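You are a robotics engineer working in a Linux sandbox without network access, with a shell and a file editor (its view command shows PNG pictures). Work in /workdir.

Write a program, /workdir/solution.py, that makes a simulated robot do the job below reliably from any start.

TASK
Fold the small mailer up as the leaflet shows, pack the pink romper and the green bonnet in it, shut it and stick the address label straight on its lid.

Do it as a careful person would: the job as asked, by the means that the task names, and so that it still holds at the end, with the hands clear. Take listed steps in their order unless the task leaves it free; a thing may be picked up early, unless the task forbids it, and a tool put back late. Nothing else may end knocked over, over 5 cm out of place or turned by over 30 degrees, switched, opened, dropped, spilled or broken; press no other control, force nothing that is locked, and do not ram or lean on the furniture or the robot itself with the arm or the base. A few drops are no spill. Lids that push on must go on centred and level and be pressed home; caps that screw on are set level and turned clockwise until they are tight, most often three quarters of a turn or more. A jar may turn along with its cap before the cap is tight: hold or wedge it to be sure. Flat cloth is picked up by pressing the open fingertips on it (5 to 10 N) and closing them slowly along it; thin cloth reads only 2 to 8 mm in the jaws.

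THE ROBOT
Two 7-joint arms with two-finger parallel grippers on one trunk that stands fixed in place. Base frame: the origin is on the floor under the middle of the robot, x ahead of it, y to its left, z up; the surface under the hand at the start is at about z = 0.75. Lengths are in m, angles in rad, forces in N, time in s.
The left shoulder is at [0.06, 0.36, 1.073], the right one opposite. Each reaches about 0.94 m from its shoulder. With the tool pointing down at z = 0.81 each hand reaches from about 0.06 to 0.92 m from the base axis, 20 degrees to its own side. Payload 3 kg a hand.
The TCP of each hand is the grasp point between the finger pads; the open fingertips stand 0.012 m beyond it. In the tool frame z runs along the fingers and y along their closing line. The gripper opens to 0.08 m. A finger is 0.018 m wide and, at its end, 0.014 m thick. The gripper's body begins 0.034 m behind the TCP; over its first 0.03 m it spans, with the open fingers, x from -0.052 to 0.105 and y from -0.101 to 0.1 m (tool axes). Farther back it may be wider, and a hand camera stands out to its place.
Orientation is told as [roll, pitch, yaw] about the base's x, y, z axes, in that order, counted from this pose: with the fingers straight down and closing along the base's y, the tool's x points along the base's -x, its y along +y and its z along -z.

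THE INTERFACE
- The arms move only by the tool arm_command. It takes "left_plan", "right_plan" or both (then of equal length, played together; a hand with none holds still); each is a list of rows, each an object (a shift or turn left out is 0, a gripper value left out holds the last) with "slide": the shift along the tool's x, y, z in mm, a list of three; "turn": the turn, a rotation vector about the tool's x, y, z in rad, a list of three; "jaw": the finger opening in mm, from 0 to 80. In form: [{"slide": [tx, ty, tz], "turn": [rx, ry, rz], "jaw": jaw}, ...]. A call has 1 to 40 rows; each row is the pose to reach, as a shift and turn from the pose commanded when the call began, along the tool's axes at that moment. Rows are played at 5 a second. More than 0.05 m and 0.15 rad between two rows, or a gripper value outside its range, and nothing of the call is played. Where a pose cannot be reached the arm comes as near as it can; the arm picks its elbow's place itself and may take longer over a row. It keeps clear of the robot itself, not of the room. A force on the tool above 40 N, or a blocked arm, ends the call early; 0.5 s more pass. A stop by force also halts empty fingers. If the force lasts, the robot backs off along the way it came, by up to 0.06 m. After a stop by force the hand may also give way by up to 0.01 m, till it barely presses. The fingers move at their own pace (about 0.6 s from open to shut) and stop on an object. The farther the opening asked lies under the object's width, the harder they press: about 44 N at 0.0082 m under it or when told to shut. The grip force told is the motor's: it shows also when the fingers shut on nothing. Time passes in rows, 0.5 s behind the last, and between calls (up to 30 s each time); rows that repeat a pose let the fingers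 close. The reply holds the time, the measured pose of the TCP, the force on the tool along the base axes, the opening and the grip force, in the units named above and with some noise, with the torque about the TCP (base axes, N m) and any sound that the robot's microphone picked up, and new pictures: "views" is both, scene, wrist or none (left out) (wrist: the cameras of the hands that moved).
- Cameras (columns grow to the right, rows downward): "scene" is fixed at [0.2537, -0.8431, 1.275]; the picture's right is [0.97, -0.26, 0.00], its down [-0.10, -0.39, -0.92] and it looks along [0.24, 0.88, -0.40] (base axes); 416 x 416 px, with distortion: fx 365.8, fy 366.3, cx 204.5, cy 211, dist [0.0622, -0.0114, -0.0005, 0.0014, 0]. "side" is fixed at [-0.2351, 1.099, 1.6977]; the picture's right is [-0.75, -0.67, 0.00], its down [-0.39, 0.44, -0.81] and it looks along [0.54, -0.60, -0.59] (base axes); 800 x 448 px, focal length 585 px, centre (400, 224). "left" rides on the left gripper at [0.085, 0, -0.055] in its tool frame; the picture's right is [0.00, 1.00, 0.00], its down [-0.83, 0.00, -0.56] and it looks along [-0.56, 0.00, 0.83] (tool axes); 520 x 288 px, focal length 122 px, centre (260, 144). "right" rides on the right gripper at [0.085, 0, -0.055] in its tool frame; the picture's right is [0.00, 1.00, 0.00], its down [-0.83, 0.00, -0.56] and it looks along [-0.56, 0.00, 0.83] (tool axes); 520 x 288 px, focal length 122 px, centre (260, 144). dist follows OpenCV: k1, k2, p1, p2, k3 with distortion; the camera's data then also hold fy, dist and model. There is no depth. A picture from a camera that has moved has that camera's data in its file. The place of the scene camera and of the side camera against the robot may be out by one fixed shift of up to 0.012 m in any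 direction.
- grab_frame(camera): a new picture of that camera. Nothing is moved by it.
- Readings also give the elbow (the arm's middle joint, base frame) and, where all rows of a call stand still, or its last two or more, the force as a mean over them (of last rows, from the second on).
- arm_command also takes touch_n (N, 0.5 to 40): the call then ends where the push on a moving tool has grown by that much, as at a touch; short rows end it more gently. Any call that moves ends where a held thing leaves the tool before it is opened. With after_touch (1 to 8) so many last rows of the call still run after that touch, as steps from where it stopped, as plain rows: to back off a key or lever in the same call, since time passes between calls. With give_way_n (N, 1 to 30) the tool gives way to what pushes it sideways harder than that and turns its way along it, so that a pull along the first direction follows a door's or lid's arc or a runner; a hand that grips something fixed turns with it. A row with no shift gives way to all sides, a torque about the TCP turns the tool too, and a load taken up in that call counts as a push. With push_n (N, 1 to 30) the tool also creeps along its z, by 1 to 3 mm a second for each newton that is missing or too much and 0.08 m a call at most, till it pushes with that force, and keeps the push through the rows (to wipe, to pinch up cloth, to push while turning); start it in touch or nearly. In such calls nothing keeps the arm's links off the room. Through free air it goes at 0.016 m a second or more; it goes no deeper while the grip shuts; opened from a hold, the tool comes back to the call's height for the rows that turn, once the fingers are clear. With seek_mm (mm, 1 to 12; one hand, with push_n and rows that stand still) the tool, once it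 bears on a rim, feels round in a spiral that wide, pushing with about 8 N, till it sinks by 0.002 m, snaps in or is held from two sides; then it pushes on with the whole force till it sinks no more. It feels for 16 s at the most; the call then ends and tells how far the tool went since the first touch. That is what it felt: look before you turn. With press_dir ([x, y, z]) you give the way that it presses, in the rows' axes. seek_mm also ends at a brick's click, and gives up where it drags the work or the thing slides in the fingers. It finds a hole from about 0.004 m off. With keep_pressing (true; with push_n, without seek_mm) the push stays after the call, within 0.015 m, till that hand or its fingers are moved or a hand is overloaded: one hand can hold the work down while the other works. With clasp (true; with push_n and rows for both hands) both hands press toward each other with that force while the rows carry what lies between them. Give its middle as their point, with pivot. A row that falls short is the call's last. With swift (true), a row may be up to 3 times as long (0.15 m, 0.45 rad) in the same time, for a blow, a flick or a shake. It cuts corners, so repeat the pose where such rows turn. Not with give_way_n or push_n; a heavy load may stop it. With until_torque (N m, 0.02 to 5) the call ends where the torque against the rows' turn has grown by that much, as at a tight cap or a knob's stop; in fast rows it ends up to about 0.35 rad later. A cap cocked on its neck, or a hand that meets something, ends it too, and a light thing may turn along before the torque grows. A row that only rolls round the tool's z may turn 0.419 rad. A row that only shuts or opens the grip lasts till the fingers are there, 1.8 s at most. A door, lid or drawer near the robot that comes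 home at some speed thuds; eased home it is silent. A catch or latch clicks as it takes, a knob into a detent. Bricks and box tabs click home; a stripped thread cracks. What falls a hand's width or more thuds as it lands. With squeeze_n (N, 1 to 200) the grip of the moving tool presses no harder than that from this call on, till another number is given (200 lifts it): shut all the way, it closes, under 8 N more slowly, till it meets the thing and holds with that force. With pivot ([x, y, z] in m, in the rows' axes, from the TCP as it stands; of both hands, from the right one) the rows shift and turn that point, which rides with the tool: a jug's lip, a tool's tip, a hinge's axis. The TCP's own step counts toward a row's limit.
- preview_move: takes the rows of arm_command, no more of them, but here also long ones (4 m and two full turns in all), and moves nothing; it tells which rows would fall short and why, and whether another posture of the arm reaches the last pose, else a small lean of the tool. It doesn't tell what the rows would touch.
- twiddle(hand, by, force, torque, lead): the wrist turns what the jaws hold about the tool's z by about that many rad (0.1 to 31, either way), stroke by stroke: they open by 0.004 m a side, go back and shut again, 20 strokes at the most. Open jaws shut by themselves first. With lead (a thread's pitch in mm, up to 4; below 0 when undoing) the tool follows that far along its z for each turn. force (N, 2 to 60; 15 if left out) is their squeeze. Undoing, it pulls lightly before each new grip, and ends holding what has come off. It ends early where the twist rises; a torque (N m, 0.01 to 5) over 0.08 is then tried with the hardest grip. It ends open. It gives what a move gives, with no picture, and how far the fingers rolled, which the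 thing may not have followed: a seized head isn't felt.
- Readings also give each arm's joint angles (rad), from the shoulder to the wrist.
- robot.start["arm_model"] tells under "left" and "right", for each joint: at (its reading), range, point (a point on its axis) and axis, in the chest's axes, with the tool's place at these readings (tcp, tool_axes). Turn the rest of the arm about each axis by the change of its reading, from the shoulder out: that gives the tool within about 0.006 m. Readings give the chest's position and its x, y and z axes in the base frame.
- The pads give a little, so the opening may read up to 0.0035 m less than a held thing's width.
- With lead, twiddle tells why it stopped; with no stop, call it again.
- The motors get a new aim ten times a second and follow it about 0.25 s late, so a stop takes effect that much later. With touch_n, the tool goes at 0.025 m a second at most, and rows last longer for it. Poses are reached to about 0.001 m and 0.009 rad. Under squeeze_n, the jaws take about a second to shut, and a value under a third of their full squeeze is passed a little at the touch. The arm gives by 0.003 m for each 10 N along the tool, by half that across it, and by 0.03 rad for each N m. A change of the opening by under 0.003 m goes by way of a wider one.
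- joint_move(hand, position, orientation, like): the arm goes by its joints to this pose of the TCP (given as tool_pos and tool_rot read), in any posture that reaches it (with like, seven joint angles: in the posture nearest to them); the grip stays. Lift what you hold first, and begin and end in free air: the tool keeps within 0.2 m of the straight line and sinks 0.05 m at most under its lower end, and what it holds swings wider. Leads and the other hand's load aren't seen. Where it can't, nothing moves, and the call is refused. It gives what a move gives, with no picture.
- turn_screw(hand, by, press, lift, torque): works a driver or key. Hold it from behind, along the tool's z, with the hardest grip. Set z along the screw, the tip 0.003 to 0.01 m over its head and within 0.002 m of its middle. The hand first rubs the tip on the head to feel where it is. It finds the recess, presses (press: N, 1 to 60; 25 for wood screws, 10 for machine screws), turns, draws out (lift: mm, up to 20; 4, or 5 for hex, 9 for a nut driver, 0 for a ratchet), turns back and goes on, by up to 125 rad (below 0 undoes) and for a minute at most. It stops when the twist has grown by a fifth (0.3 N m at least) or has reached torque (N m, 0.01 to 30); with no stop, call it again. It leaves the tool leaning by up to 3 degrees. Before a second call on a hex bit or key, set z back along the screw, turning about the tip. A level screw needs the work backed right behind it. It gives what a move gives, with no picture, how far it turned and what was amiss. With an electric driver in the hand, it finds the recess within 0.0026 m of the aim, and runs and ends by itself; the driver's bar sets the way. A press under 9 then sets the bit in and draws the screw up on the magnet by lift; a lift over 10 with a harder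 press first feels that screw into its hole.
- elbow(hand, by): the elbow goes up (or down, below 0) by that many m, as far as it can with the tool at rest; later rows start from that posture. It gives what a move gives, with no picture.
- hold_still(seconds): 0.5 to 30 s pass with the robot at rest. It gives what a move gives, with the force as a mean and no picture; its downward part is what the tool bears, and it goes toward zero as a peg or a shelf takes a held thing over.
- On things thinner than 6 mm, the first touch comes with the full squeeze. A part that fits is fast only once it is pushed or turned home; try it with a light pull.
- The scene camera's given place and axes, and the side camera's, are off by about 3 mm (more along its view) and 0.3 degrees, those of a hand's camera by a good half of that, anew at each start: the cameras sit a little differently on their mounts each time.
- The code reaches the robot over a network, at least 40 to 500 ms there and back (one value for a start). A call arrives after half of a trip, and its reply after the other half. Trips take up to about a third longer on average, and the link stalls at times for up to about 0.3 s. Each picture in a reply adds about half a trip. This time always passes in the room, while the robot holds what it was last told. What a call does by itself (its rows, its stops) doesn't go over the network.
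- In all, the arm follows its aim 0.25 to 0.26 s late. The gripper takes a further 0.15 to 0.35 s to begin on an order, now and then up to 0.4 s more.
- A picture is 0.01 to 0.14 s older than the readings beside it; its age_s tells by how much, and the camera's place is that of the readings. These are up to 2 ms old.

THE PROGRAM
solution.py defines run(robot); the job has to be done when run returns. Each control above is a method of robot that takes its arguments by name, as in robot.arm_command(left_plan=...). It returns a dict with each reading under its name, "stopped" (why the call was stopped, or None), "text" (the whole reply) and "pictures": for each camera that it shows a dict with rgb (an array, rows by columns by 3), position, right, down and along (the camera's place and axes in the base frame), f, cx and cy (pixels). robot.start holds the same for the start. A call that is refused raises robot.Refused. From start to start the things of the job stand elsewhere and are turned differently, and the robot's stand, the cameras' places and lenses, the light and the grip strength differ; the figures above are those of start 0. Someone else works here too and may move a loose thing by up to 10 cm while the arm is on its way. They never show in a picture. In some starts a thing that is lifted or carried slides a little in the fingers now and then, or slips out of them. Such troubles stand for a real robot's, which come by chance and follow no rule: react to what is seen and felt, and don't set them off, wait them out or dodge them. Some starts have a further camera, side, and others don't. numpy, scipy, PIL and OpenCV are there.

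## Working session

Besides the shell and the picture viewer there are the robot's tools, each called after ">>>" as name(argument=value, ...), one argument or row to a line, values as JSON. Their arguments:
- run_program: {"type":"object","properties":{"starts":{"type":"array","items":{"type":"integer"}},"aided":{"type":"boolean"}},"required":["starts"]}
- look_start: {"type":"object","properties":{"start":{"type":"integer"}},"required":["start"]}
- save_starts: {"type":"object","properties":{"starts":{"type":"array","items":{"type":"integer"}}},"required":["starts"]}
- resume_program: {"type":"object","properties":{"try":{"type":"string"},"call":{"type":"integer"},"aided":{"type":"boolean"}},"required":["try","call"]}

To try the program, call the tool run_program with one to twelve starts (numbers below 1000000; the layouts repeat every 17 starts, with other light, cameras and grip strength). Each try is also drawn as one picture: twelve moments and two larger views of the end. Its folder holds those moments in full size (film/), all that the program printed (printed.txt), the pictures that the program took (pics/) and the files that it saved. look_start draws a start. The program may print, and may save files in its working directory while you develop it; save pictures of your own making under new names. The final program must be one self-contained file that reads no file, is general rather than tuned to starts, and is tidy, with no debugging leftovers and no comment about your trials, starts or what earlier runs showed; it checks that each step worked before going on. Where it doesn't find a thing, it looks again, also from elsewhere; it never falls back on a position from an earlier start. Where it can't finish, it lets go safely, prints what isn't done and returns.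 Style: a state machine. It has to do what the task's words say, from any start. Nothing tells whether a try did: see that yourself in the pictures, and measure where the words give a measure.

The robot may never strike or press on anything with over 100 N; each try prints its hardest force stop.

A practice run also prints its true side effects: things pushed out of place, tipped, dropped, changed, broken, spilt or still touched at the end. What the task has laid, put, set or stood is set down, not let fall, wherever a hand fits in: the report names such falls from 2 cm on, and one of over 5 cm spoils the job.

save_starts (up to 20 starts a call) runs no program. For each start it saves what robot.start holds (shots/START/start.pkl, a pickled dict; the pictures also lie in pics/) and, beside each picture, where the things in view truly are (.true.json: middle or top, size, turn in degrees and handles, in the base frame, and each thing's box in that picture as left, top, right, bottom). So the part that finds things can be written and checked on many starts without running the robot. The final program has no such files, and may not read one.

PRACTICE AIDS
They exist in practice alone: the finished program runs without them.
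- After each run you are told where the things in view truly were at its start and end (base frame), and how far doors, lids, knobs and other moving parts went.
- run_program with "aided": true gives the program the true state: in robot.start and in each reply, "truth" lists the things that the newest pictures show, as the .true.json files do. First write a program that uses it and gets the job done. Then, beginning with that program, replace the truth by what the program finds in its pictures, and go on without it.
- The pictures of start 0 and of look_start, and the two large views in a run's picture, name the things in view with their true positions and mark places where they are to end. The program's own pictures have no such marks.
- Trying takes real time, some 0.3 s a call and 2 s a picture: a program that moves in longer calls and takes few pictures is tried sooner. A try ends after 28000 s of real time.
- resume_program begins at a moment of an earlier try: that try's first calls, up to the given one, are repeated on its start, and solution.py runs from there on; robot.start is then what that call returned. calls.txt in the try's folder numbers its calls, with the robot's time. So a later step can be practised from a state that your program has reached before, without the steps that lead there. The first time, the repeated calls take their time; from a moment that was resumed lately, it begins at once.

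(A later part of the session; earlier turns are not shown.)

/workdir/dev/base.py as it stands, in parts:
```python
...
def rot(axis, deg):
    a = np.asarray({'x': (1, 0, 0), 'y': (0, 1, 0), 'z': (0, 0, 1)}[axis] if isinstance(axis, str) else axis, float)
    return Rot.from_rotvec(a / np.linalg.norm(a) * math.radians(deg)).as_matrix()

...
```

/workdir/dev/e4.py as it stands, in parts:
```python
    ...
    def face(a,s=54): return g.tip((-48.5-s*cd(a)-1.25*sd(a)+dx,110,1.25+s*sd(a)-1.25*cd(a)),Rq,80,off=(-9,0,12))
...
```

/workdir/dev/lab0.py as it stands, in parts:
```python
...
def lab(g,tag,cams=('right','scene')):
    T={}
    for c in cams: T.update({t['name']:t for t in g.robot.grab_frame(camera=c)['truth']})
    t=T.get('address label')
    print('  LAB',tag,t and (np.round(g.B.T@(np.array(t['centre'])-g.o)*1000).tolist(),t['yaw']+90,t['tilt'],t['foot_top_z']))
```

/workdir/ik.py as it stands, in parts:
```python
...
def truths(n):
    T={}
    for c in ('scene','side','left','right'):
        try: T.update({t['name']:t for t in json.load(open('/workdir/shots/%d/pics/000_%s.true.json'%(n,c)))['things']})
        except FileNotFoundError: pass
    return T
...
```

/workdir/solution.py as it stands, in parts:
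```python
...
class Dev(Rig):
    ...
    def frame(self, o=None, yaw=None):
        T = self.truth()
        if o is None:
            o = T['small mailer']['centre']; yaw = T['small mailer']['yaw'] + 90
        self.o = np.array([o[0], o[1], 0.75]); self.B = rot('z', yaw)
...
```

View /workdir/v/sc.png

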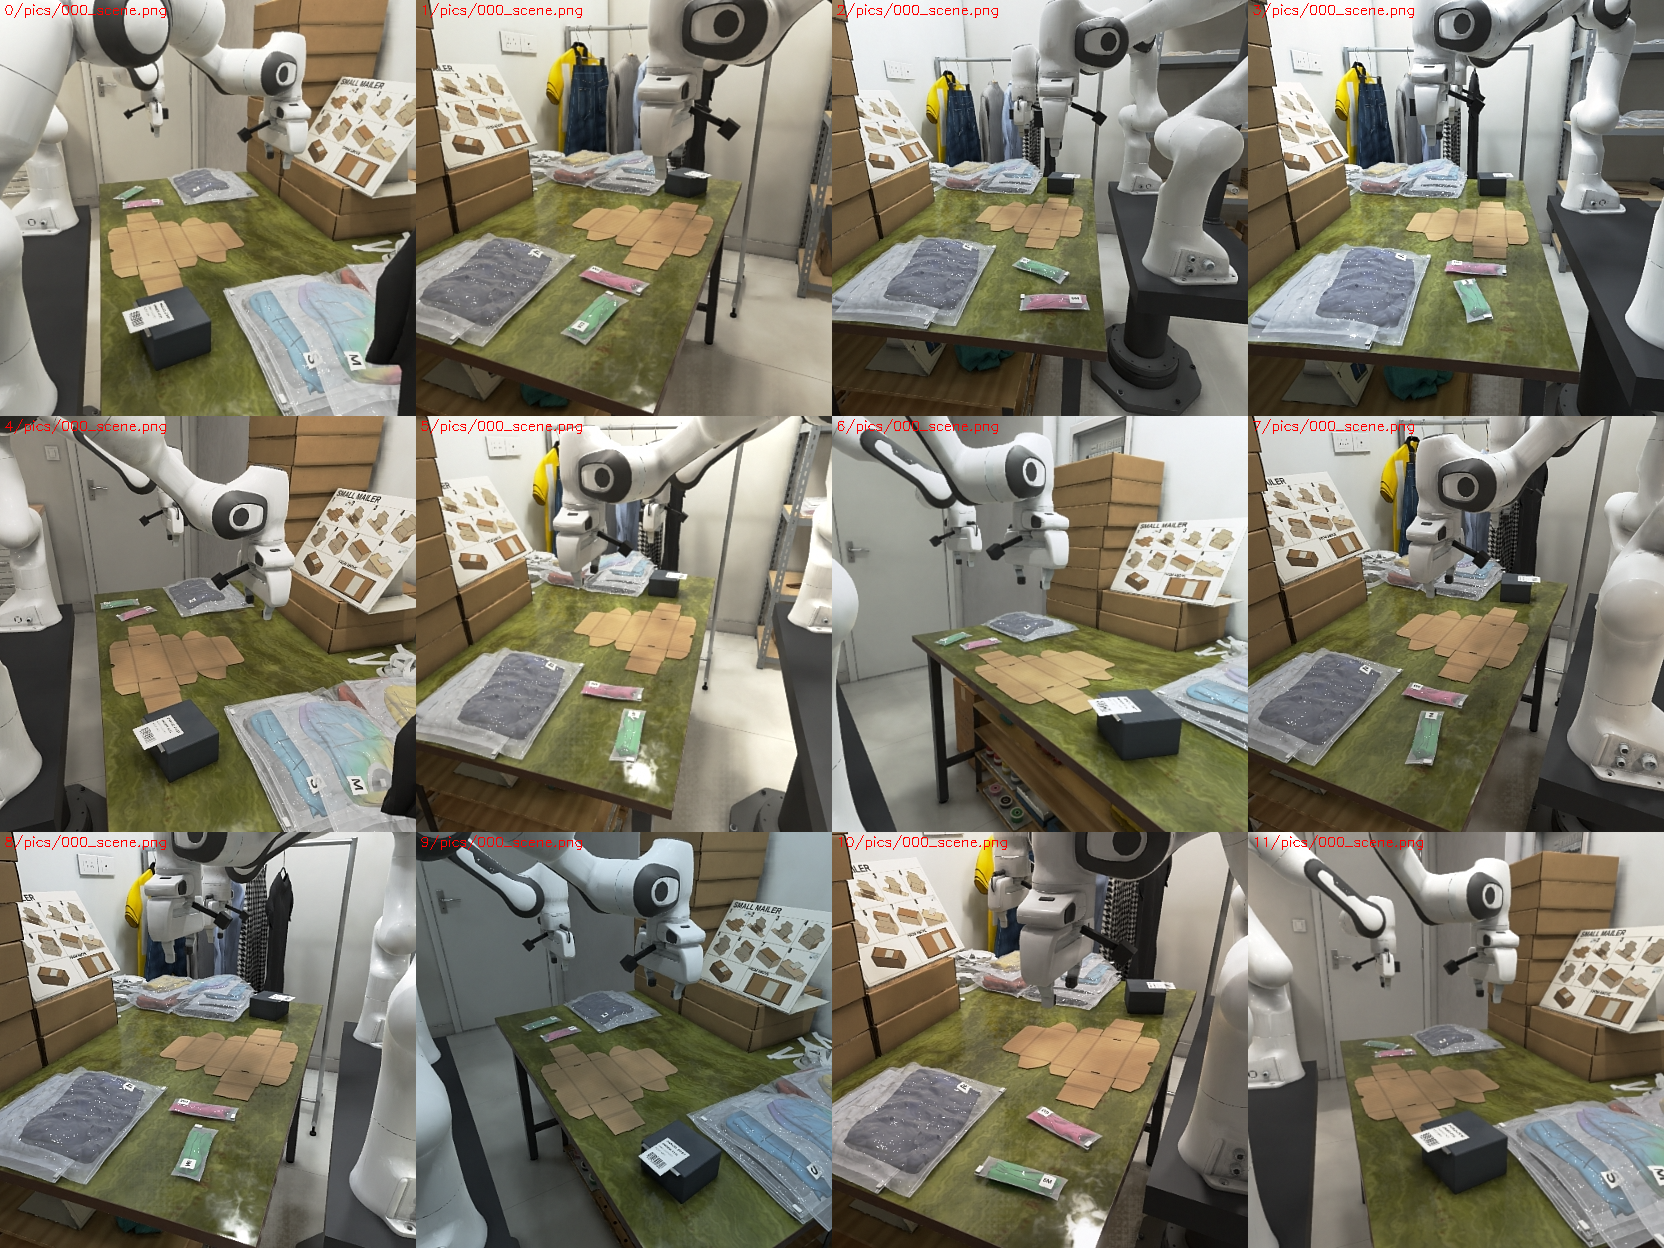

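```bash
cd /workdir && cut -c1-170 runs/036_start9/printed.txt | head -40; echo ...; cut -c1-190 runs/037_start9/printed.txt | head -70
```

```text
low t=3 l(60.7 205.1 7.0) F(-0.1 -0.2 1.1) w0.4 g30 r(60.6 -205.3 5.3) F(0.1 0.6 0.0) w0.0 g27
pulled t=8 l(-1.5 205.4 0.6) F(-0.8 -0.1 -0.2) w0.4 g30 r(-1.6 -204.7 0.2) F(2.3 0.3 1.4) w0.0 g27
  LOOK   box[-55.0, 0.0, 1.0] yaw-1 tilt0
  frame 0.4330 -0.0477 -1.0 n=7
  LOOK   box[0.0, -0.0, 1.0] yaw-1 tilt0
  frame 0.4330 -0.0477 -1.0 n=7
pin t=20 r(92.2 -44.3 6.6) F(-4.3 -3.1 24.1) w80.2 g0
touch t=23 l(-115.7 105.3 -16.7) F(-0.3 -0.2 -0.5) w79.9 g0 r(92.2 -44.3 6.6) F(-3.1 -3.1 24.1) w80.2 g0 STOP row 9 (left hand): the force on the tool changed by as much 
dx 0.9184593869493938
b25 t=26 l(-102.0 105.5 55.6) F(-1.4 0.6 -1.2) w79.6 g0
  LOOK  bw=21 fw=6 l=2 box[4.0, 1.0, 21.0] yaw-1 tilt22
b72 t=30 l(-5.5 104.9 144.1) F(-1.5 -0.3 0.2) w79.9 g0
  LOOK  bw=70 fw=6 l=1 box[33.0, 0.0, 48.0] yaw-1 tilt71
unpin off [ -3.6  -0.3 -10.3]
  LOOK rest bw=31 fw=1 l=1 box[7.0, -0.0, 27.0] yaw-1 tilt31
pin t=43 r(7.0 -45.6 7.2) F(-1.3 -3.3 24.3) w80.2 g0
  LOOK flat bw=29 fw=1 box[-1.0, 1.0, 1.0] yaw-1 tilt0
  frame 0.4323 -0.0473 -1.2 n=7
touch t=47 l(-116.3 105.1 -15.1) F(0.6 -0.2 -0.1) w79.9 g0 r(8.0 -45.9 7.2) F(-0.2 -2.9 24.3) w80.2 g0 STOP row 9 (left hand): the force on the tool changed by as much as
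dx 0.22541845241995873
a140 t=55 l(-15.3 104.1 36.5) F(-5.1 0.3 6.7) w79.7 g0
  LOOK  bw=29 fw=137 lfe=-3 rfe=-5 box[1.0, 0.0, 1.0] yaw-2 tilt0
Traceback (most recent call last):
  File "solution.py", line 319, in run
    script(robot,None,None,pull,front,back,g1,flap,lambda g: square(g,1),roll1,detour,roll2)
    ~~~~~~^^^^^^^^^^^^^^^^^^^^^^^^^^^^^^^^^^^^^^^^^^^^^^^^^^^^^^^^^^^^^^^^^^^^^^^^^^^^^^^^^^
  File "solution.py", line 161, in script
    for f in steps: f(g)
                    ~^^^
  File "solution.py", line 196, in front
    mv(g,s,[face(a) for a in (75,90,103,115,128,140)]+STILL*2,'a140',step=0.008); g.look('',(HAND[s],)); hold(g,22)
                                                                                                         ~~~~^^^^^^
TypeError: 'int' object is not callable
...
pin t=88 l(1.5 192.0 5.1) F(-2.3 2.9 21.5) w65.8 g0
unpin off [-4.2 -0.4 -9.4]
  LOOK free bw=29 fw=82 lfe=-1 rfe=-1 box[2.0, 0.0, 2.0] yaw-2 tilt0
  frame 0.4336 -0.0466 -1.6 n=6
d144 t=104 r(-99.5 -49.9 117.4) F(1.6 1.4 0.6) w0.0 g20
  LOOK  fw=82 lbe=-2 lfe=-1 l=11 rfe=-1 tf=3 box[-1.0, -0.0, 2.0] yaw-2 tilt0
  LOOK rest bw=79 fw=82 lbe=-1 lfe=-1 liw=1 l=1 tf=2 box[-1.0, -0.0, 1.0] yaw-2 tilt0
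  frame 0.4330 -0.0468 -1.8 n=6
unpin off [-0.2 -0.2 -6.5]
home left 140.4 [0.183, -0.138, 0.108, 2.368, 0.021, 0.908, 0.279]
home right 142.1 [0.168, -0.134, 0.127, 2.365, 0.019, 0.909, 0.283]
  LOOK  lbe=-1 l=1 rbe=-1 rfe=-1 tf=2 box[0.0, -0.0, 1.0] yaw-2 tilt0
  frame 0.4330 -0.0468 -1.7 n=4
gripped t=151 l(-58.1 70.3 39.2) F(-3.1 1.5 9.0) w2.8 g39
pressed t=154 l(-57.2 70.2 39.3) F(-2.9 2.3 11.0) w2.8 g39
    [0.377, 0.476, 0.173, 2.353, -0.576, 0.063, -0.499] [0.168, -0.134, 0.127, 2.363, 0.017, 0.911, 0.284]
  LOOK  bw=76 fw=78 lbe=-1 lfe=-1 l=1 rfe=-1 box[-1.0, 0.0, 2.0] yaw0 tilt0
  frame 0.5542 -0.0403 0.0 n=6
f135 t=162 r(-26.3 -98.8 35.1) F(0.1 -0.2 0.9) w0.0 g19
  LOOK  bw=76 fw=78 lbe=-1 lfe=-1 rbe=-1 rfe=141 box[2.0, 0.0, 2.0] yaw1 tilt0
b0 t=188 r(84.6 -143.9 32.8) F(0.7 -0.8 -0.6) w0.0 g20
    [0.386, 0.478, 0.166, 2.349, -0.579, 0.063, -0.496] [-0.305, 0.691, 0.466, 2.079, 1.698, 0.595, 0.065]
  LOOK  bw=76 fw=78 lbe=-1 lfe=-1 rbe=-1 rfe=84 box[1.0, -1.0, 2.0] yaw0 tilt0
b12 t=191 r(51.9 -142.0 38.3) F(0.6 -1.1 0.3) w0.0 g19
  LOOK  bw=89 fw=79 lbe=-1 lfe=-1 rbe=19 rfe=84 box[1.0, -2.0, 3.0] yaw0 tilt2
b88 t=194 r(31.5 -111.9 40.5) F(0.2 -0.9 0.9) w0.0 g20
  LOOK  bw=84 fw=79 lbe=-1 lfe=-1 rbe=88 rfe=84 box[1.0, -1.0, 3.0] yaw0 tilt2
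  LOOK rest bw=79 fw=78 lbe=-1 lfe=-1 rbe=50 rfe=84 box[1.0, -1.0, 2.0] yaw0 tilt0
c0 t=208 r(32.4 -188.1 36.1) F(0.4 0.6 -0.3) w79.6 g0
    [0.386, 0.478, 0.164, 2.349, -0.579, 0.063, -0.496] [0.499, 0.497, -0.33, 2.403, -0.597, -0.127, 1.016]
  LOOK  bw=79 fw=78 lbe=-1 lfe=-1 rbe=50 rfe=84 box[1.0, -1.0, 2.0] yaw0 tilt0
c135 t=212 r(20.1 -130.0 33.3) F(-0.2 -1.4 0.8) w79.5 g0
  LOOK  bw=78 fw=77 lbe=-1 lfe=-1 rbe=139 rfe=84 box[2.0, -1.0, 1.0] yaw0 tilt0
  LOOK rest bw=74 fw=78 lbe=-1 lfe=-1 rbe=82 rfe=84 box[1.0, -1.0, 2.0] yaw0 tilt0
end t=234 l(-55.7 69.7 38.8) F(-0.3 2.0 7.9) w2.8 g39 r(-15.6 -200.9 132.6) F(0.3 -0.0 -0.2) w79.4 g0
    [0.386, 0.478, 0.164, 2.349, -0.579, 0.059, -0.496] [0.571, 0.103, -0.4, 2.632, -0.572, 0.045, 0.92]
in t=240 r(-0.4 -215.5 75.2) F(0.0 0.2 -0.2) w0.0 g27
  LOOK  bw=74 fw=70 lbe=-1 lfe=-1 liw=3 low=3 lwt=4 rbe=82 rfe=84 row=2 rwt=1 box[-1.0, 4.0, 49.0] yaw0 tilt16
down t=244 l(-56.8 69.4 38.9) F(-3.3 2.0 11.5) w2.8 g39 r(-0.8 -190.2 74.7) F(0.2 -0.3 0.0) w0.0 g27
  LOOK  bw=74 fw=78 lbe=-1 lfe=-1 low=1 lwt=1 rbe=82 rfe=84 riw=6 row=40 rwt=7 box[-0.0, -1.0, 2.0] yaw0 tilt0
f60 t=246 r(-0.8 -168.6 93.3) F(0.4 -0.4 -0.1) w0.0 g27
  LOOK  bw=74 fw=78 lbe=-1 lfe=-1 low=1 lwt=1 rbe=82 rfe=84 riw=6 row=56 rwt=6 box[-0.0, -1.0, 2.0] yaw0 tilt0
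f90 t=251 r(-1.7 -120.0 121.8) F(0.1 -0.3 -0.5) w0.0 g27
  LOOK  bw=72 fw=80 lbe=-1 lfe=-1 low=1 lwt=1 rbe=87 rfe=88 riw=5 row=85 rwt=6 box[-0.0, -1.0, 3.0] yaw0 tilt2
sq t=254 l(-48.6 69.1 40.0) F(-1.6 -1.0 11.1) w2.8 g39
i45 t=259 r(-13.2 -112.6 107.6) F(0.4 -1.1 0.8) w69.7 g0
  LOOK  bw=72 fw=90 lbe=-1 lfe=-1 low=1 lwt=1 rbe=90 rfe=90 riw=12 row=90 rwt=35 box[-0.0, -1.0, 2.0] yaw0 tilt0
  LOOK released bw=72 fw=86 lbe=-1 lfe=-1 rbe=90 rfe=90 riw=11 row=90 rwt=35 box[-0.0, 0.0, 1.0] yaw0 tilt0
tuck t=268 l(96.5 60.2 191.9) F(0.1 0.1 -0.6) w2.8 g39
  LOOK  bw=76 fw=84 rbe=90 rfe=90 riw=9 row=90 rwt=33 box[-0.0, 5.0, 2.0] yaw0 tilt0
t92 t=272 l(40.8 59.5 197.8) F(1.0 -1.3 5.0) w2.8 g39
  LOOK  bw=91 fw=84 l=2 rbe=90 rfe=90 riw=10 row=90 rwt=34 box[-1.0, 4.0, 1.0] yaw0 tilt0
i90 t=275 r(-13.1 -87.3 71.1) F(-0.2 -0.1 0.9) w69.8 g0
  LOOK  bw=90 fw=83 l=2 rbe=90 rfe=90 riw=10 row=90 rwt=78 box[-1.0, 4.0, 1.0] yaw0 tilt0
i135 t=279 r(-13.2 -83.6 27.3) F(-0.3 1.1 0.2) w46.9 g1
  LOOK  bw=91 fw=83 l=2 rbe=90 rfe=89 riw=50 row=90 rwt=92 box[-1.0, 4.0, 1.0] yaw0 tilt0
j28 t=281 r(-13.3 -92.1 27.5) F(0.5 1.9 -0.6) w28.5 g1
shut t=283 r(-12.3 -98.1 29.7) F(0.7 7.9 2.3) w8.8 g39
  LOOK  bw=91 fw=83 l=1 rbe=90 rfe=90 riw=112 row=90 rwt=68 box[-0.0, 2.0, 2.0] yaw1 tilt0
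z23 t=286 r(-11.9 -98.2 28.7) F(-1.6 3.1 10.4) w9.3 g9
  LOOK  bw=91 fw=83 l=1 rbe=90 rfe=90 riw=110 row=90 rwt=70 box[-0.0, 2.0, 1.0] yaw1 tilt0
open t=288 r(-12.4 -99.7 23.3) F(-0.7 2.0 4.3) w30.5 g0
palm t=290 r(-12.2 -99.6 23.0) F(-1.9 2.9 8.1) w30.5 g0
  LOOK  bw=91 fw=83 l=1 rbe=89 rfe=89 riw=91 row=89 rwt=79 box[-0.0, 2.0, 1.0] yaw1 tilt0
  LOOK rest bw=90 lbe=-1 l=2 rbe=86 rfe=84 riw=64 row=51 rwt=50 box[-2.0, 2.0, 2.0] yaw0 tilt0
FRAME [ 0.5542 -0.0403] 0.04
```

```bash
cd /workdir && python3 -c "
exec(open('ik.py').read())
for n in range(17):
    T=truths(n); m=T['small mailer']; o=np.array(m['centre'][:2])
    s='%2d (%.3f %.3f %d)'%(n,*o,m['yaw']+90)
    for k,t in T.items():
        if k.startswith('bagged') and 'size' in t:
            R=rot('z',t['yaw'])[:2,:2]; C=np.array([[a*t['size'][0]/2,b*t['size'][1]/2] for a in(-1,1) for b in(-1,1)])@R.T+t['centre'][:2]-o
            s+=' [%d,%d,h%d]'%(C[:,0].min()*1000,(C[:,1].min() if C[0,1]>0 else C[:,1].max())*1000,t['foot_top_z'][1]*1000-750)
    t=T['address label']; s+=' lab(%d %d)'%tuple((np.array(t['centre'][:2])-o)*1000)
    print(s)
"
```

```text
 0 (0.341 0.100 2) [147,255,h61] [202,275,h26] lab(-50 -398)
 1 (0.597 -0.050 0) lab(-12 -357)
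 2 (0.414 0.099 -3) lab(-57 -353)
 3 (0.397 -0.100 0) [141,255,h61] lab(-42 -389)
 4 (0.397 -0.050 0) [141,255,h61] [120,-284,h53] [123,-310,h82] [123,-260,h29] lab(-41 -379)
 5 (0.547 -0.100 0) [141,255,h61] lab(0 -360)
 6 (0.597 -0.050 0) lab(-50 -353)
 7 (0.418 0.049 0) lab(-45 -377)
 8 (0.397 -0.050 0) [120,-284,h53] [123,-310,h82] lab(-10 -388)
 9 (0.488 -0.049 -1) lab(-29 -403)
10 (0.347 0.100 0) [141,255,h61] lab(-53 -384)
11 (0.389 0.100 3) [149,255,h61] lab(-8 -383)
12 (0.387 -0.051 -2) [151,256,h61] [206,276,h26] lab(2 -381)
13 (0.547 0.000 0) lab(-21 -362)
14 (0.395 -0.050 0) [143,255,h61] lab(-38 -364)
15 (0.597 -0.050 0) lab(-13 -373)
16 (0.588 -0.050 2) lab(-20 -355)
```

```bash
mkdir -p /workdir/src && cd /workdir/src && cat > a_geometry.py <<'EOF'
"""Fold the small mailer, pack the romper and the bonnet, shut it and stick the address label on its lid.

Lengths are in mm and angles in degrees, except where the robot's own interface is called.
Every path is written for the left hand, in the frame of the thing that it works on, and is mirrored for the right.
"""
import math
from typing import NamedTuple, Optional

import cv2
import numpy as np
from scipy.spatial.transform import Rotation

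# ---------------------------------------------------------------------------------------------------- geometry

LEFT, RIGHT = 1, -1
SIDE = {LEFT: 'left', RIGHT: 'right'}
TABLE = 750.0
DOWN = np.diag([-1.0, 1.0, -1.0])
FINGERTIP = (0, 0, 12)


def sin(angle):
    return math.sin(math.radians(angle))


def cos(angle):
    return math.cos(math.radians(angle))


def heading(x, y):
    return math.degrees(math.atan2(y, x))


def rot(axis, angle):
    if isinstance(axis, str):
        axis = np.eye(3)['xyz'.index(axis)]
    return Rotation.from_rotvec(np.asarray(axis, float) * math.radians(angle)).as_matrix()


def attitude(yaw=0.0, lean=0.0, tilt=0.0):
    """Tool axes of a hand that points down. Its top leans toward the robot and tilts toward its own side."""
    return rot('x', -tilt) @ rot('y', -lean) @ rot('z', yaw) @ DOWN


class Pose(NamedTuple):
    """A pose of a hand. With no jaw opening, the last one is kept."""
    tcp: np.ndarray
    axes: np.ndarray
    jaw: Optional[float] = None

    def shifted(self, x=0.0, y=0.0, z=0.0):
        return self._replace(tcp=self.tcp + (x, y, z))

    def opened(self, jaw):
        return self._replace(jaw=jaw)

    def turned(self, turn, centre):
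        return Pose(centre + turn @ (self.tcp - centre), turn @ self.axes, self.jaw)

    def point(self, tip=FINGERTIP):
        return self.tcp + self.axes @ tip


def tip_at(point, axes, jaw=None, tip=FINGERTIP):
    """The pose that puts the tool's point `tip` at `point`."""
    return Pose(np.asarray(point, float) - axes @ tip, axes, jaw)


def against(point, normal, axes, jaw=0.0, finger=0):
    """The pose that sets the leading corner of the shut fingertips, or of one finger (+1, -1), on a face."""
    across = (finger * (jaw / 2 + 1.3), finger * (jaw / 2 + 15)) if finger else (-15, 15)
    corners = np.array([(x, y, 12.0) for x in (-9, 9) for y in across])
    height = corners @ axes.T @ normal
    share = np.exp((height.min() - height) / 2.5)
    share /= share.sum()
    return tip_at(point + np.asarray(normal) * (share @ height - height.min()), axes, jaw, share @ corners)


class Frame:
    """A level frame on the table, given in the robot's base frame."""

    def __init__(self, x=0.0, y=0.0, yaw=0.0):
        self.x, self.y, self.yaw = x, y, yaw

    @property
    def origin(self):
        return np.array([self.x, self.y, TABLE])

    @property
    def axes(self):
        return rot('z', self.yaw)

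    def to_base(self, points):
        return self.origin + np.asarray(points, float) @ self.axes.T

    def from_base(self, points):
        return (np.asarray(points, float) - self.origin) @ self.axes

    def pose_to_base(self, side, pose):
        mirror = np.diag([1.0, side, 1.0])
        return Pose(self.to_base(mirror @ pose.tcp), self.axes @ mirror @ pose.axes @ mirror, pose.jaw)

    def pose_from_base(self, side, pose):
        mirror = np.diag([1.0, side, 1.0])
        return Pose(mirror @ self.from_base(pose.tcp), mirror @ self.axes.T @ pose.axes @ mirror, pose.jaw)


# -------------------------------------------------------------------------------------------------- the mailer
# Its frame lies under the middle of its floor, with x toward the lid.

CARD = 2.5
HALF_DEPTH, HALF_WIDTH, WALL, LID, TUCK = 48.5, 103.3, 65.0, 93.5, 59.0
FRONT_EDGE = -HALF_DEPTH - WALL


def rectangle(x0, x1, y0, y1):
    return [(x0, y0), (x1, y0), (x1, y1), (x0, y1)]


def blank_panels():
    """name: (parent, a point on the hinge, outward direction, outline), all as the blank lies flat."""
    notch = [(-113.5, 10.5), (-106, 7.5), (-103, 0), (-106, -7.5), (-113.5, -10.5)]
    corner = [(246, 87), (256, 84.3), (263.3, 77), (266, 67)]
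    ear = [(51.5, 100), (111, 100), (111, 119), (95.5, 144), (54.5, 144), (51.5, 140)]
    wing = [(115, 91.5), (200, 91.5), (181, 147.5), (156, 147.5), (141, 135.5), (128, 121), (119.5, 106.5)]
    panels = {
        'floor': (None, (0, 0), (1, 0), rectangle(-48.5, 48.5, -103.3, 103.3)),
        'front': ('floor', (-48.5, 0), (-1, 0), [(-48.5, -100), (-48.5, 100), (-113.5, 100), *notch, (-113.5, -100)]),
        'back': ('floor', (48.5, 0), (1, 0), rectangle(48.5, 113.5, -100, 100)),
        'lid': ('back', (113.5, 0), (1, 0), rectangle(113.5, 207, -91.5, 91.5)),
        'tuck': ('lid', (207, 0), (1, 0), [(207, 87), *corner, *[(x, -y) for x, y in corner[::-1]], (207, -87)]),
    }
    for side, word in SIDE.items():
        for name, parent, hinge, outline in (
                ('front ear', 'front', 100, [(-x, y) for x, y in ear]),
                ('back ear', 'back', 100, ear),
                ('wing', 'lid', 91.5, wing),
                ('outer', 'floor', 103.3, rectangle(-49.5, 49.5, 103.3, 168.3)),
                ('top', word + ' outer', 168.3, rectangle(-45.5, 45.5, 168.3, 175.3)),
                ('inner', word + ' top', 175.3, [(-45.5, 175.3), (45.5, 175.3), (42.5, 238.5), (-42.5, 238.5)])):
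            panels[f'{word} {name}'] = (parent, (0, side * hinge), (0, side), [(x, side * y) for x, y in outline])
    return panels


PANELS = blank_panels()


class Mailer(Frame):
    """Where the mailer is and how far each crease is folded. 'floor' is its rocking back about the back crease."""

    def __init__(self, x=0.0, y=0.0, yaw=0.0, folds=()):
        super().__init__(x, y, yaw)
        self.folds = {**dict.fromkeys(PANELS, 0.0), **dict(folds)}

    def copy(self):
        return Mailer(self.x, self.y, self.yaw, self.folds)

    def panel_places(self):
        """name: (turn, shift), which carry a point of the flat blank to its place in the base frame."""
        places = {None: (self.axes, self.origin)}
        for name, (parent, hinge, outward, _) in PANELS.items():
            if parent is None:
                fold, hinge = rot('y', self.folds[name]), (HALF_DEPTH, 0)
            else:
                fold = rot((outward[1], -outward[0], 0), self.folds[name])
            pivot = np.array([*hinge, CARD / 2])
            turn, shift = places[parent]
            places[name] = (turn @ fold, turn @ (pivot - fold @ pivot) + shift)
        del places[None]
        return places
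EOF
cat > b_arms.py <<'EOF'
# ---------------------------------------------------------------------------------------------------- the arms

HOME = Pose(np.array([520.0, 220.0, 270.0]), attitude())
HOME_JOINTS = [0.15, 0.05, 0.15, 2.25, 0.0, 0.85, 0.3]
BASE = Frame()


class Trouble(Exception):
    """A step did not go as it should."""


class Arms:
    """Moves the hands along poses given in `frame`, and reads what they feel."""

    def __init__(self, robot):
        self.robot, self.reply, self.frame = robot, robot.start, BASE
        self.aims = {side: self.measured(side)._replace(jaw=min(80.0, self.width(side))) for side in SIDE}
        self.pressing = set()

    def reading(self, side, name):
        return np.array(self.reply[f'{SIDE[side]}_{name}'], float)

    def measured(self, side):
        axes = Rotation.from_euler('xyz', self.reading(side, 'tool_rot')).as_matrix() @ DOWN
        return Pose(self.reading(side, 'tool_pos') * 1000, axes)

    def resync(self, side):
        self.aims[side] = self.measured(side).opened(self.aims[side].jaw)

    def aimed(self, side):
        return self.frame.pose_from_base(side, self.aims[side])

    def actual(self, side):
        return self.frame.pose_from_base(side, self.measured(side))

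    def width(self, side):
        return float(self.reading(side, 'width')) * 1000

    def force(self, side):
        return self.reading(side, 'wrist_force') @ self.frame.axes * (1, side, 1)

    def downward(self, side):
        return (-self.aims[side].axes[2]).tolist()

    def rows(self, side, poses, step, turn):
        """The path through the poses, in the base frame, cut into rows that are short enough."""
        last, rows = self.aims[side], []
        for pose in poses:
            pose = self.frame.pose_to_base(side, pose.opened(last.jaw) if pose.jaw is None else pose)
            shift, spin = pose.tcp - last.tcp, Rotation.from_matrix(last.axes.T @ pose.axes).as_rotvec()
            count = math.ceil(max(1, np.linalg.norm(shift) / step, math.degrees(np.linalg.norm(spin)) / turn) - 1e-3)
            for k in np.arange(1, count + 1) / count:
                rows.append(Pose(last.tcp + shift * k, last.axes @ Rotation.from_rotvec(spin * k).as_matrix(), pose.jaw))
            last = pose
        return rows or [last]

    def plans(self, paths):
        plans = {}
        for side, rows in paths.items():
            tcp, axes, _ = self.aims[side]
            plans[SIDE[side] + '_plan'] = [
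                {'slide': ((row.tcp - tcp) @ axes).round(3).tolist(),
                 'turn': Rotation.from_matrix(axes.T @ row.axes).as_rotvec().round(5).tolist(),
                 'jaw': float(np.clip(row.jaw, 0, 80))} for row in rows]
        return plans

    def play(self, paths, **options):
        """One call. Tells how it ended: None, 'touch', or 'slip' where the robot missed a thing in its jaws."""
        try:
            self.reply = self.robot.arm_command(**self.plans(paths), **options)
        except self.robot.Refused as refusal:
            raise Trouble(f'a move was refused: {refusal}') from None
        self.pressing -= set(paths)
        self.aims.update({side: rows[-1] for side, rows in paths.items()})
        stop, short = self.reply['stopped'], 'out of reach' in self.reply['text']
        for side in SIDE:
            if stop or short or (side in paths and 'push_n' in options):
                self.resync(side)
        if short:
            raise Trouble('a hand could not reach its place')
        if not stop:
            return None
        if 'as much as was asked' in stop:
            return 'touch'
        if 'left the tool' in stop:
            return 'slip'
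        raise Trouble(stop)

    def move_both(self, paths, step=45.0, turn=8.0, settle=0, **options):
        """Plays a path for each hand named, then `settle` rows at rest. Tells whether a touch ended it."""
        paths = {side: self.rows(side, poses, step, turn) for side, poses in paths.items()}
        count = max(map(len, paths.values())) + settle
        paths = {side: rows + rows[-1:] * (count - len(rows)) for side, rows in paths.items()}
        others = {side: [self.aims[side]] for side in SIDE if side not in paths and side not in self.pressing}
        done = slips = 0
        while done < count:
            part = {side: rows[done:done + 40] for side, rows in paths.items()}
            ending = self.play(part, **options)
            if ending == 'touch':
                return True
            if ending is None:
                done += 40
                continue
            slips += 1
            if slips > 3:
                raise Trouble('the grip keeps giving way')
            done += int(np.argmin(sum(self.distances(side, rows) for side, rows in part.items())))
            if others:
                self.play(others)
        return False

    def distances(self, side, rows):
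        tcp, width = self.measured(side).tcp, self.width(side)
        return np.array([np.linalg.norm(row.tcp - tcp) + 0.3 * abs(row.jaw - width) for row in rows])

    def move(self, side, *poses, **how):
        return self.move_both({side: poses}, **how)

    def shift(self, side, *shifts, **how):
        here = self.aimed(side)
        return self.move(side, *[here.shifted(*shift) for shift in shifts], **how)

    def jaws(self, side, *openings, **how):
        here = self.aimed(side)
        return self.move(side, *[here.opened(jaw) for jaw in openings], **how)

    def pin(self, side, force):
        """Presses straight down, and goes on pressing until this hand is moved again."""
        self.move(side, settle=4, push_n=force, keep_pressing=True, press_dir=self.downward(side))
        self.pressing.add(side)
        if self.force(side)[2] < force / 2:
            raise Trouble(f'the {SIDE[side]} hand found nothing to press on')

    def unpin(self, side):
        self.shift(side, (0, 0, 16), settle=2)
        self.resync(side)

    def wait(self, seconds):
        self.reply = self.robot.hold_still(seconds=seconds)

    def reaches(self, side, poses):
        rows = [self.frame.pose_to_base(side, pose.opened(40)) for pose in poses]
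        return 'fall short' not in self.robot.preview_move(**self.plans({side: rows}))['text']

    def home(self, side, pose=HOME):
        """Brings an arm that is in free air to a pose of the base frame, with its elbow up."""
        tcp, axes, _ = BASE.pose_to_base(side, pose)
        try:
            self.reply = self.robot.joint_move(
                hand=SIDE[side], position=(tcp / 1000).round(4).tolist(), like=HOME_JOINTS,
                orientation=Rotation.from_matrix(axes @ DOWN).as_euler('xyz').round(4).tolist())
        except self.robot.Refused as refusal:
            raise Trouble(f'a move was refused: {refusal}') from None
        self.pressing.discard(side)
        self.resync(side)
        if self.reply['stopped']:
            raise Trouble(self.reply['stopped'])
EOF
cd /workdir && cat > dev/survey.py <<'EOF'
import json
def run(robot):
    arms=Arms(robot); log=[]
    def shot(tag,cams=('left','right')):
        for c in cams:
            r=robot.grab_frame(camera=c); log.append((tag,c,r.get('truth')))
    for s in SIDE: arms.home(s)
    arms.move_both({s:[Pose(np.array([470.,170,270]),attitude(0,-30),0)] for s in SIDE},settle=2)
    shot('high',('left','right','scene'))
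    T={}
    for e in log: T.update({t['name']:t for t in e[2]})
    m=T['small mailer']; box=Mailer(m['centre'][0]*1000,m['centre'][1]*1000,m['yaw']+90); arms.frame=box
    try:
        arms.move_both({s:[tip_at((20,170,170),attitude(0,-30))] for s in SIDE},settle=2); shot('near'); print(arms.reply['left_joint angles'],arms.reply['right_joint angles'])
        arms.move_both({s:[tip_at((70,200,170),attitude(60,-10))] for s in SIDE},settle=2); shot('turned')
        arms.move_both({s:[tip_at((70,200,40),attitude(60))] for s in SIDE},settle=2); shot('low'); print(arms.reply['left_joint angles'],arms.reply['right_joint angles'])
        for s in SIDE:
            arms.move(s,tip_at((70,200,7),attitude(60)),settle=1); arms.move(s,tip_at((70,200,-6),attitude(60)),step=2,touch_n=3); arms.move(s,settle=2); print('z',arms.actual(s).point().round(1),arms.force(s).round(1))
        arms.move_both({s:[tip_at((70,200,170),attitude(60))] for s in SIDE},settle=2); shot('again')
    except Trouble as e: print('TROUBLE',e,arms.reply['text'][:300])
    json.dump(log,open('log.json','w'))
EOF
cat src/a_geometry.py src/b_arms.py dev/survey.py > solution.py && python3 -c "import solution"
```

```text
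(no output)
```

>>> run_program(
  starts=[0,10,2,11,7,3,12,9,5,13,1,16],
  aided=true,
)

```text
start 0: the program ran to its end; ended at 28 s after 24 calls; force stops 0; side effects: none; picture: runs/061_start0/film.png
truly, at the start (base frame, m): small mailer middle [0.341, 0.1, 0.751], turned -88.0 degrees; pink romper middle [0.355, 0.414, 0.758], turned -3.0 degrees; small mailer inside top [0.345, 0.101, 0.753], turned -88.0 degrees; green bonnet middle [0.319, 0.537, 0.759], turned 48.0 degrees; address label middle [0.291, -0.298, 0.825], turned -80.0 degrees; bagged navy top middle [0.617, 0.527, 0.782], turned -88.0 degrees; small mailer tuck flap middle [0.577, 0.109, 0.751], turned to -0.0 degrees (shut 90.0, open 0.0); front flap middle [0.879, 0.165, 0.877], turned to 0.0 degrees (shut 0.0, open 90.0); small mailer right lid wing middle [0.505, -0.01, 0.751], turned to 0.0 degrees (shut 90.0, open 0.0); mailer leaflet middle [0.99, 0.108, 1.05], turned -90.0 degrees; small mailer lid middle [0.501, 0.106, 0.751], turned to -0.0 degrees (shut 90.0, open 0.0); bagged checked shirt middle [0.672, 0.541, 0.763], turned -89.0 degrees; front flap middle [0.873, 0.166, 0.793], turned to 0.0 degrees (shut 0.0, open 90.0); small mailer left inner wall middle [0.333, 0.307, 0.751], turned to -0.0 degrees (shut 90.0, open 0.0); small mailer right back ear middle [0.424, -0.018, 0.751], turned to 0.0 degrees (shut 90.0, open 0.0); small mailer left wall top middle [0.335, 0.272, 0.751], turned to -0.0 degrees (shut 90.0, open 0.0)
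truly, at the end (base frame, m): small mailer middle [0.341, 0.1, 0.751], turned -88.0 degrees; pink romper middle [0.355, 0.414, 0.758], turned -3.0 degrees; small mailer inside top [0.345, 0.101, 0.753], turned -88.0 degrees; green bonnet middle [0.319, 0.537, 0.759], turned 48.0 degrees; address label middle [0.291, -0.298, 0.825], turned -80.0 degrees; small mailer left inner wall middle [0.333, 0.307, 0.751], turned to -0.0 degrees (shut 90.0, open 0.0); small mailer left wall top middle [0.335, 0.272, 0.751], turned to -0.0 degrees (shut 90.0, open 0.0); small mailer right inner wall middle [0.348, -0.106, 0.751], turned to -0.0 degrees (shut 90.0, open 0.0); small mailer left back ear middle [0.416, 0.224, 0.751], turned to 0.0 degrees (shut 90.0, open 0.0); small mailer right wall top middle [0.347, -0.071, 0.751], turned to -0.0 degrees (shut 90.0, open 0.0); small mailer right back ear middle [0.424, -0.018, 0.751], turned to 0.0 degrees (shut 90.0, open 0.0); small mailer left outer wall middle [0.336, 0.236, 0.751], turned to -0.0 degrees (shut 90.0, open 0.0); small mailer right outer wall middle [0.346, -0.036, 0.751], turned to -0.0 degrees (shut 90.0, open 0.0); small mailer left lid wing middle [0.496, 0.222, 0.751], turned to 0.0 degrees (shut 90.0, open 0.0); small mailer right lid wing middle [0.505, -0.01, 0.751], turned to 0.0 degrees (shut 90.0, open 0.0); small mailer left front ear middle [0.257, 0.219, 0.751], turned to -0.0 degrees (shut 90.0, open 0.0)
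truly, parts that move: small mailer tuck flap turns from 90 (shut) to 0 (open) degrees: -0 at the start, -0 to -0 on the way, -0 at the end; front flap turns from 0 (shut) to 90 (open) degrees: 0 at the start, 0 to 0 on the way, 0 at the end; small mailer right lid wing turns from 90 (shut) to 0 (open) degrees: 0 at the start, 0 to 0 on the way, 0 at the end; small mailer lid turns from 90 (shut) to 0 (open) degrees: -0 at the start, -0 to -0 on the way, -0 at the end; front flap turns from 0 (shut) to 90 (open) degrees: 0 at the start, 0 to 0 on the way, 0 at the end; small mailer left inner wall turns from 90 (shut) to 0 (open) degrees: -0 at the start, -0 to -0 on the way, -0 at the end; small mailer right back ear turns from 90 (shut) to 0 (open) degrees: 0 at the start, 0 to 0 on the way, 0 at the end; small mailer left wall top turns from 90 (shut) to 0 (open) degrees: -0 at the start, -0 to -0 on the way, -0 at the end
[0.122, -0.161, 0.101, 2.618, 0.15, 1.199, 0.161] [0.469, 0.106, 0.168, 2.299, 0.288, 1.203, 0.431]
[-0.028, 0.127, 0.161, 2.862, -0.122, 0.154, 1.333] [0.52, 0.272, 0.094, 2.569, -0.084, 0.305, 1.7]
z [ 69.6 199.4   0.3] [0.2 0.7 0.3]
z [ 70.2 199.9   0.3] [-0.6 -0.2 -0.1]

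start 10: the program ran to its end; ended at 27 s after 24 calls; force stops 0; side effects: none; picture: runs/061_start10/film.png
truly, at the start (base frame, m): small mailer middle [0.347, 0.1, 0.751], turned -90.0 degrees; pink romper middle [0.339, 0.425, 0.758], turned -15.0 degrees; small mailer inside top [0.351, 0.1, 0.753], turned -90.0 degrees; green bonnet middle [0.352, 0.58, 0.759], turned -179.0 degrees; address label middle [0.293, -0.284, 0.825], turned -71.0 degrees; front flap middle [0.879, 0.165, 0.877], turned to 0.0 degrees (shut 0.0, open 90.0); small mailer tuck flap middle [0.583, 0.1, 0.751], turned to -0.0 degrees (shut 90.0, open 0.0); small mailer right lid wing middle [0.507, -0.016, 0.751], turned to 0.0 degrees (shut 90.0, open 0.0); mailer leaflet middle [0.99, 0.108, 1.05], turned -90.0 degrees; small mailer left inner wall middle [0.347, 0.307, 0.751], turned to -0.0 degrees (shut 90.0, open 0.0); small mailer lid middle [0.507, 0.1, 0.751], turned to -0.0 degrees (shut 90.0, open 0.0); small mailer left wall top middle [0.347, 0.272, 0.751], turned to -0.0 degrees (shut 90.0, open 0.0); front flap middle [0.873, 0.166, 0.793], turned to 0.0 degrees (shut 0.0, open 90.0); small mailer left outer wall middle [0.347, 0.236, 0.751], turned to -0.0 degrees (shut 90.0, open 0.0); small mailer right back ear middle [0.426, -0.021, 0.751], turned to 0.0 degrees (shut 90.0, open 0.0); bagged navy top middle [0.617, 0.527, 0.782], turned -88.0 degrees
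truly, at the end (base frame, m): small mailer middle [0.347, 0.1, 0.751], turned -90.0 degrees; pink romper middle [0.339, 0.425, 0.758], turned -15.0 degrees; small mailer inside top [0.351, 0.1, 0.753], turned -90.0 degrees; green bonnet middle [0.352, 0.58, 0.759], turned -179.0 degrees; address label middle [0.293, -0.284, 0.825], turned -71.0 degrees; small mailer left inner wall middle [0.347, 0.307, 0.751], turned to -0.0 degrees (shut 90.0, open 0.0); small mailer right inner wall middle [0.347, -0.107, 0.751], turned to -0.0 degrees (shut 90.0, open 0.0); small mailer left wall top middle [0.347, 0.272, 0.751], turned to -0.0 degrees (shut 90.0, open 0.0); small mailer right wall top middle [0.347, -0.072, 0.751], turned to -0.0 degrees (shut 90.0, open 0.0); small mailer right back ear middle [0.426, -0.021, 0.751], turned to 0.0 degrees (shut 90.0, open 0.0); small mailer left back ear middle [0.426, 0.221, 0.751], turned to 0.0 degrees (shut 90.0, open 0.0); small mailer right outer wall middle [0.347, -0.036, 0.751], turned to -0.0 degrees (shut 90.0, open 0.0); small mailer left outer wall middle [0.347, 0.236, 0.751], turned to -0.0 degrees (shut 90.0, open 0.0); small mailer right lid wing middle [0.507, -0.016, 0.751], turned to 0.0 degrees (shut 90.0, open 0.0); small mailer left lid wing middle [0.507, 0.216, 0.751], turned to 0.0 degrees (shut 90.0, open 0.0); label feeder middle [0.334, -0.27, 0.787], turned -71.0 degrees
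truly, parts that move: front flap turns from 0 (shut) to 90 (open) degrees: 0 at the start, 0 to 0 on the way, 0 at the end; small mailer tuck flap turns from 90 (shut) to 0 (open) degrees: -0 at the start, -0 to -0 on the way, -0 at the end; small mailer right lid wing turns from 90 (shut) to 0 (open) degrees: 0 at the start, 0 to 0 on the way, 0 at the end; small mailer left inner wall turns from 90 (shut) to 0 (open) degrees: -0 at the start, -0 to -0 on the way, -0 at the end; small mailer lid turns from 90 (shut) to 0 (open) degrees: -0 at the start, -0 to -0 on the way, -0 at the end; small mailer left wall top turns from 90 (shut) to 0 (open) degrees: -0 at the start, -0 to -0 on the way, -0 at the end; front flap turns from 0 (shut) to 90 (open) degrees: 0 at the start, 0 to 0 on the way, 0 at the end; small mailer left outer wall turns from 90 (shut) to 0 (open) degrees: -0 at the start, -0 to -0 on the way, -0 at the end
[0.166, -0.134, 0.052, 2.585, 0.126, 1.203, 0.136] [0.463, 0.094, 0.162, 2.309, 0.304, 1.196, 0.449]
[0.042, 0.147, 0.108, 2.822, -0.066, 0.171, 1.257] [0.518, 0.29, 0.091, 2.569, -0.084, 0.284, 1.735]
z [ 71.3 199.3   0.4] [ 0.4 -0.5  0.4]
z [ 70.4 200.3   0.3] [ 0.1 -0.2 -0.2]

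start 2: the program ran to its end; ended at 25 s after 24 calls; force stops 0; side effects: none; picture: runs/061_start2/film.png
truly, at the start (base frame, m): small mailer middle [0.414, 0.099, 0.751], turned -93.0 degrees; pink romper middle [0.357, 0.588, 0.758], turned -171.0 degrees; small mailer inside top [0.418, 0.099, 0.753], turned -93.0 degrees; green bonnet middle [0.404, 0.462, 0.759], turned -26.0 degrees; address label middle [0.356, -0.254, 0.825], turned -96.0 degrees; small mailer right lid wing middle [0.567, -0.025, 0.751], turned to 0.0 degrees (shut 90.0, open 0.0); small mailer right back ear middle [0.487, -0.026, 0.751], turned to 0.0 degrees (shut 90.0, open 0.0); small mailer lid middle [0.574, 0.091, 0.751], turned to -0.0 degrees (shut 90.0, open 0.0); small mailer right outer wall middle [0.407, -0.037, 0.751], turned to -0.0 degrees (shut 90.0, open 0.0); small mailer back wall middle [0.495, 0.095, 0.751], turned to -0.0 degrees (shut 90.0, open 0.0); small mailer right wall top middle [0.405, -0.073, 0.751], turned to -0.0 degrees (shut 90.0, open 0.0); small mailer right inner wall middle [0.403, -0.108, 0.751], turned to -0.0 degrees (shut 90.0, open 0.0); small mailer tuck flap middle [0.649, 0.087, 0.751], turned to -0.0 degrees (shut 90.0, open 0.0); small mailer left inner wall middle [0.424, 0.306, 0.751], turned to -0.0 degrees (shut 90.0, open 0.0); small mailer left wall top middle [0.422, 0.271, 0.751], turned to -0.0 degrees (shut 90.0, open 0.0); small mailer right front ear middle [0.328, -0.018, 0.751], turned to -0.0 degrees (shut 90.0, open 0.0)
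truly, at the end (base frame, m): small mailer middle [0.414, 0.099, 0.751], turned -93.0 degrees; pink romper middle [0.357, 0.588, 0.758], turned -171.0 degrees; small mailer inside top [0.418, 0.099, 0.753], turned -93.0 degrees; green bonnet middle [0.404, 0.462, 0.759], turned -26.0 degrees; address label middle [0.356, -0.254, 0.825], turned -96.0 degrees; small mailer left inner wall middle [0.424, 0.306, 0.751], turned to -0.0 degrees (shut 90.0, open 0.0); small mailer left wall top middle [0.422, 0.271, 0.751], turned to -0.0 degrees (shut 90.0, open 0.0); small mailer right inner wall middle [0.403, -0.108, 0.751], turned to -0.0 degrees (shut 90.0, open 0.0); small mailer left back ear middle [0.499, 0.216, 0.751], turned to 0.0 degrees (shut 90.0, open 0.0); small mailer right wall top middle [0.405, -0.073, 0.751], turned to -0.0 degrees (shut 90.0, open 0.0); small mailer right back ear middle [0.487, -0.026, 0.751], turned to 0.0 degrees (shut 90.0, open 0.0); small mailer left outer wall middle [0.42, 0.235, 0.751], turned to -0.0 degrees (shut 90.0, open 0.0); small mailer right outer wall middle [0.407, -0.037, 0.751], turned to -0.0 degrees (shut 90.0, open 0.0); small mailer left lid wing middle [0.579, 0.207, 0.751], turned to 0.0 degrees (shut 90.0, open 0.0); small mailer right lid wing middle [0.567, -0.025, 0.751], turned to 0.0 degrees (shut 90.0, open 0.0); label feeder middle [0.399, -0.259, 0.787], turned -96.0 degrees
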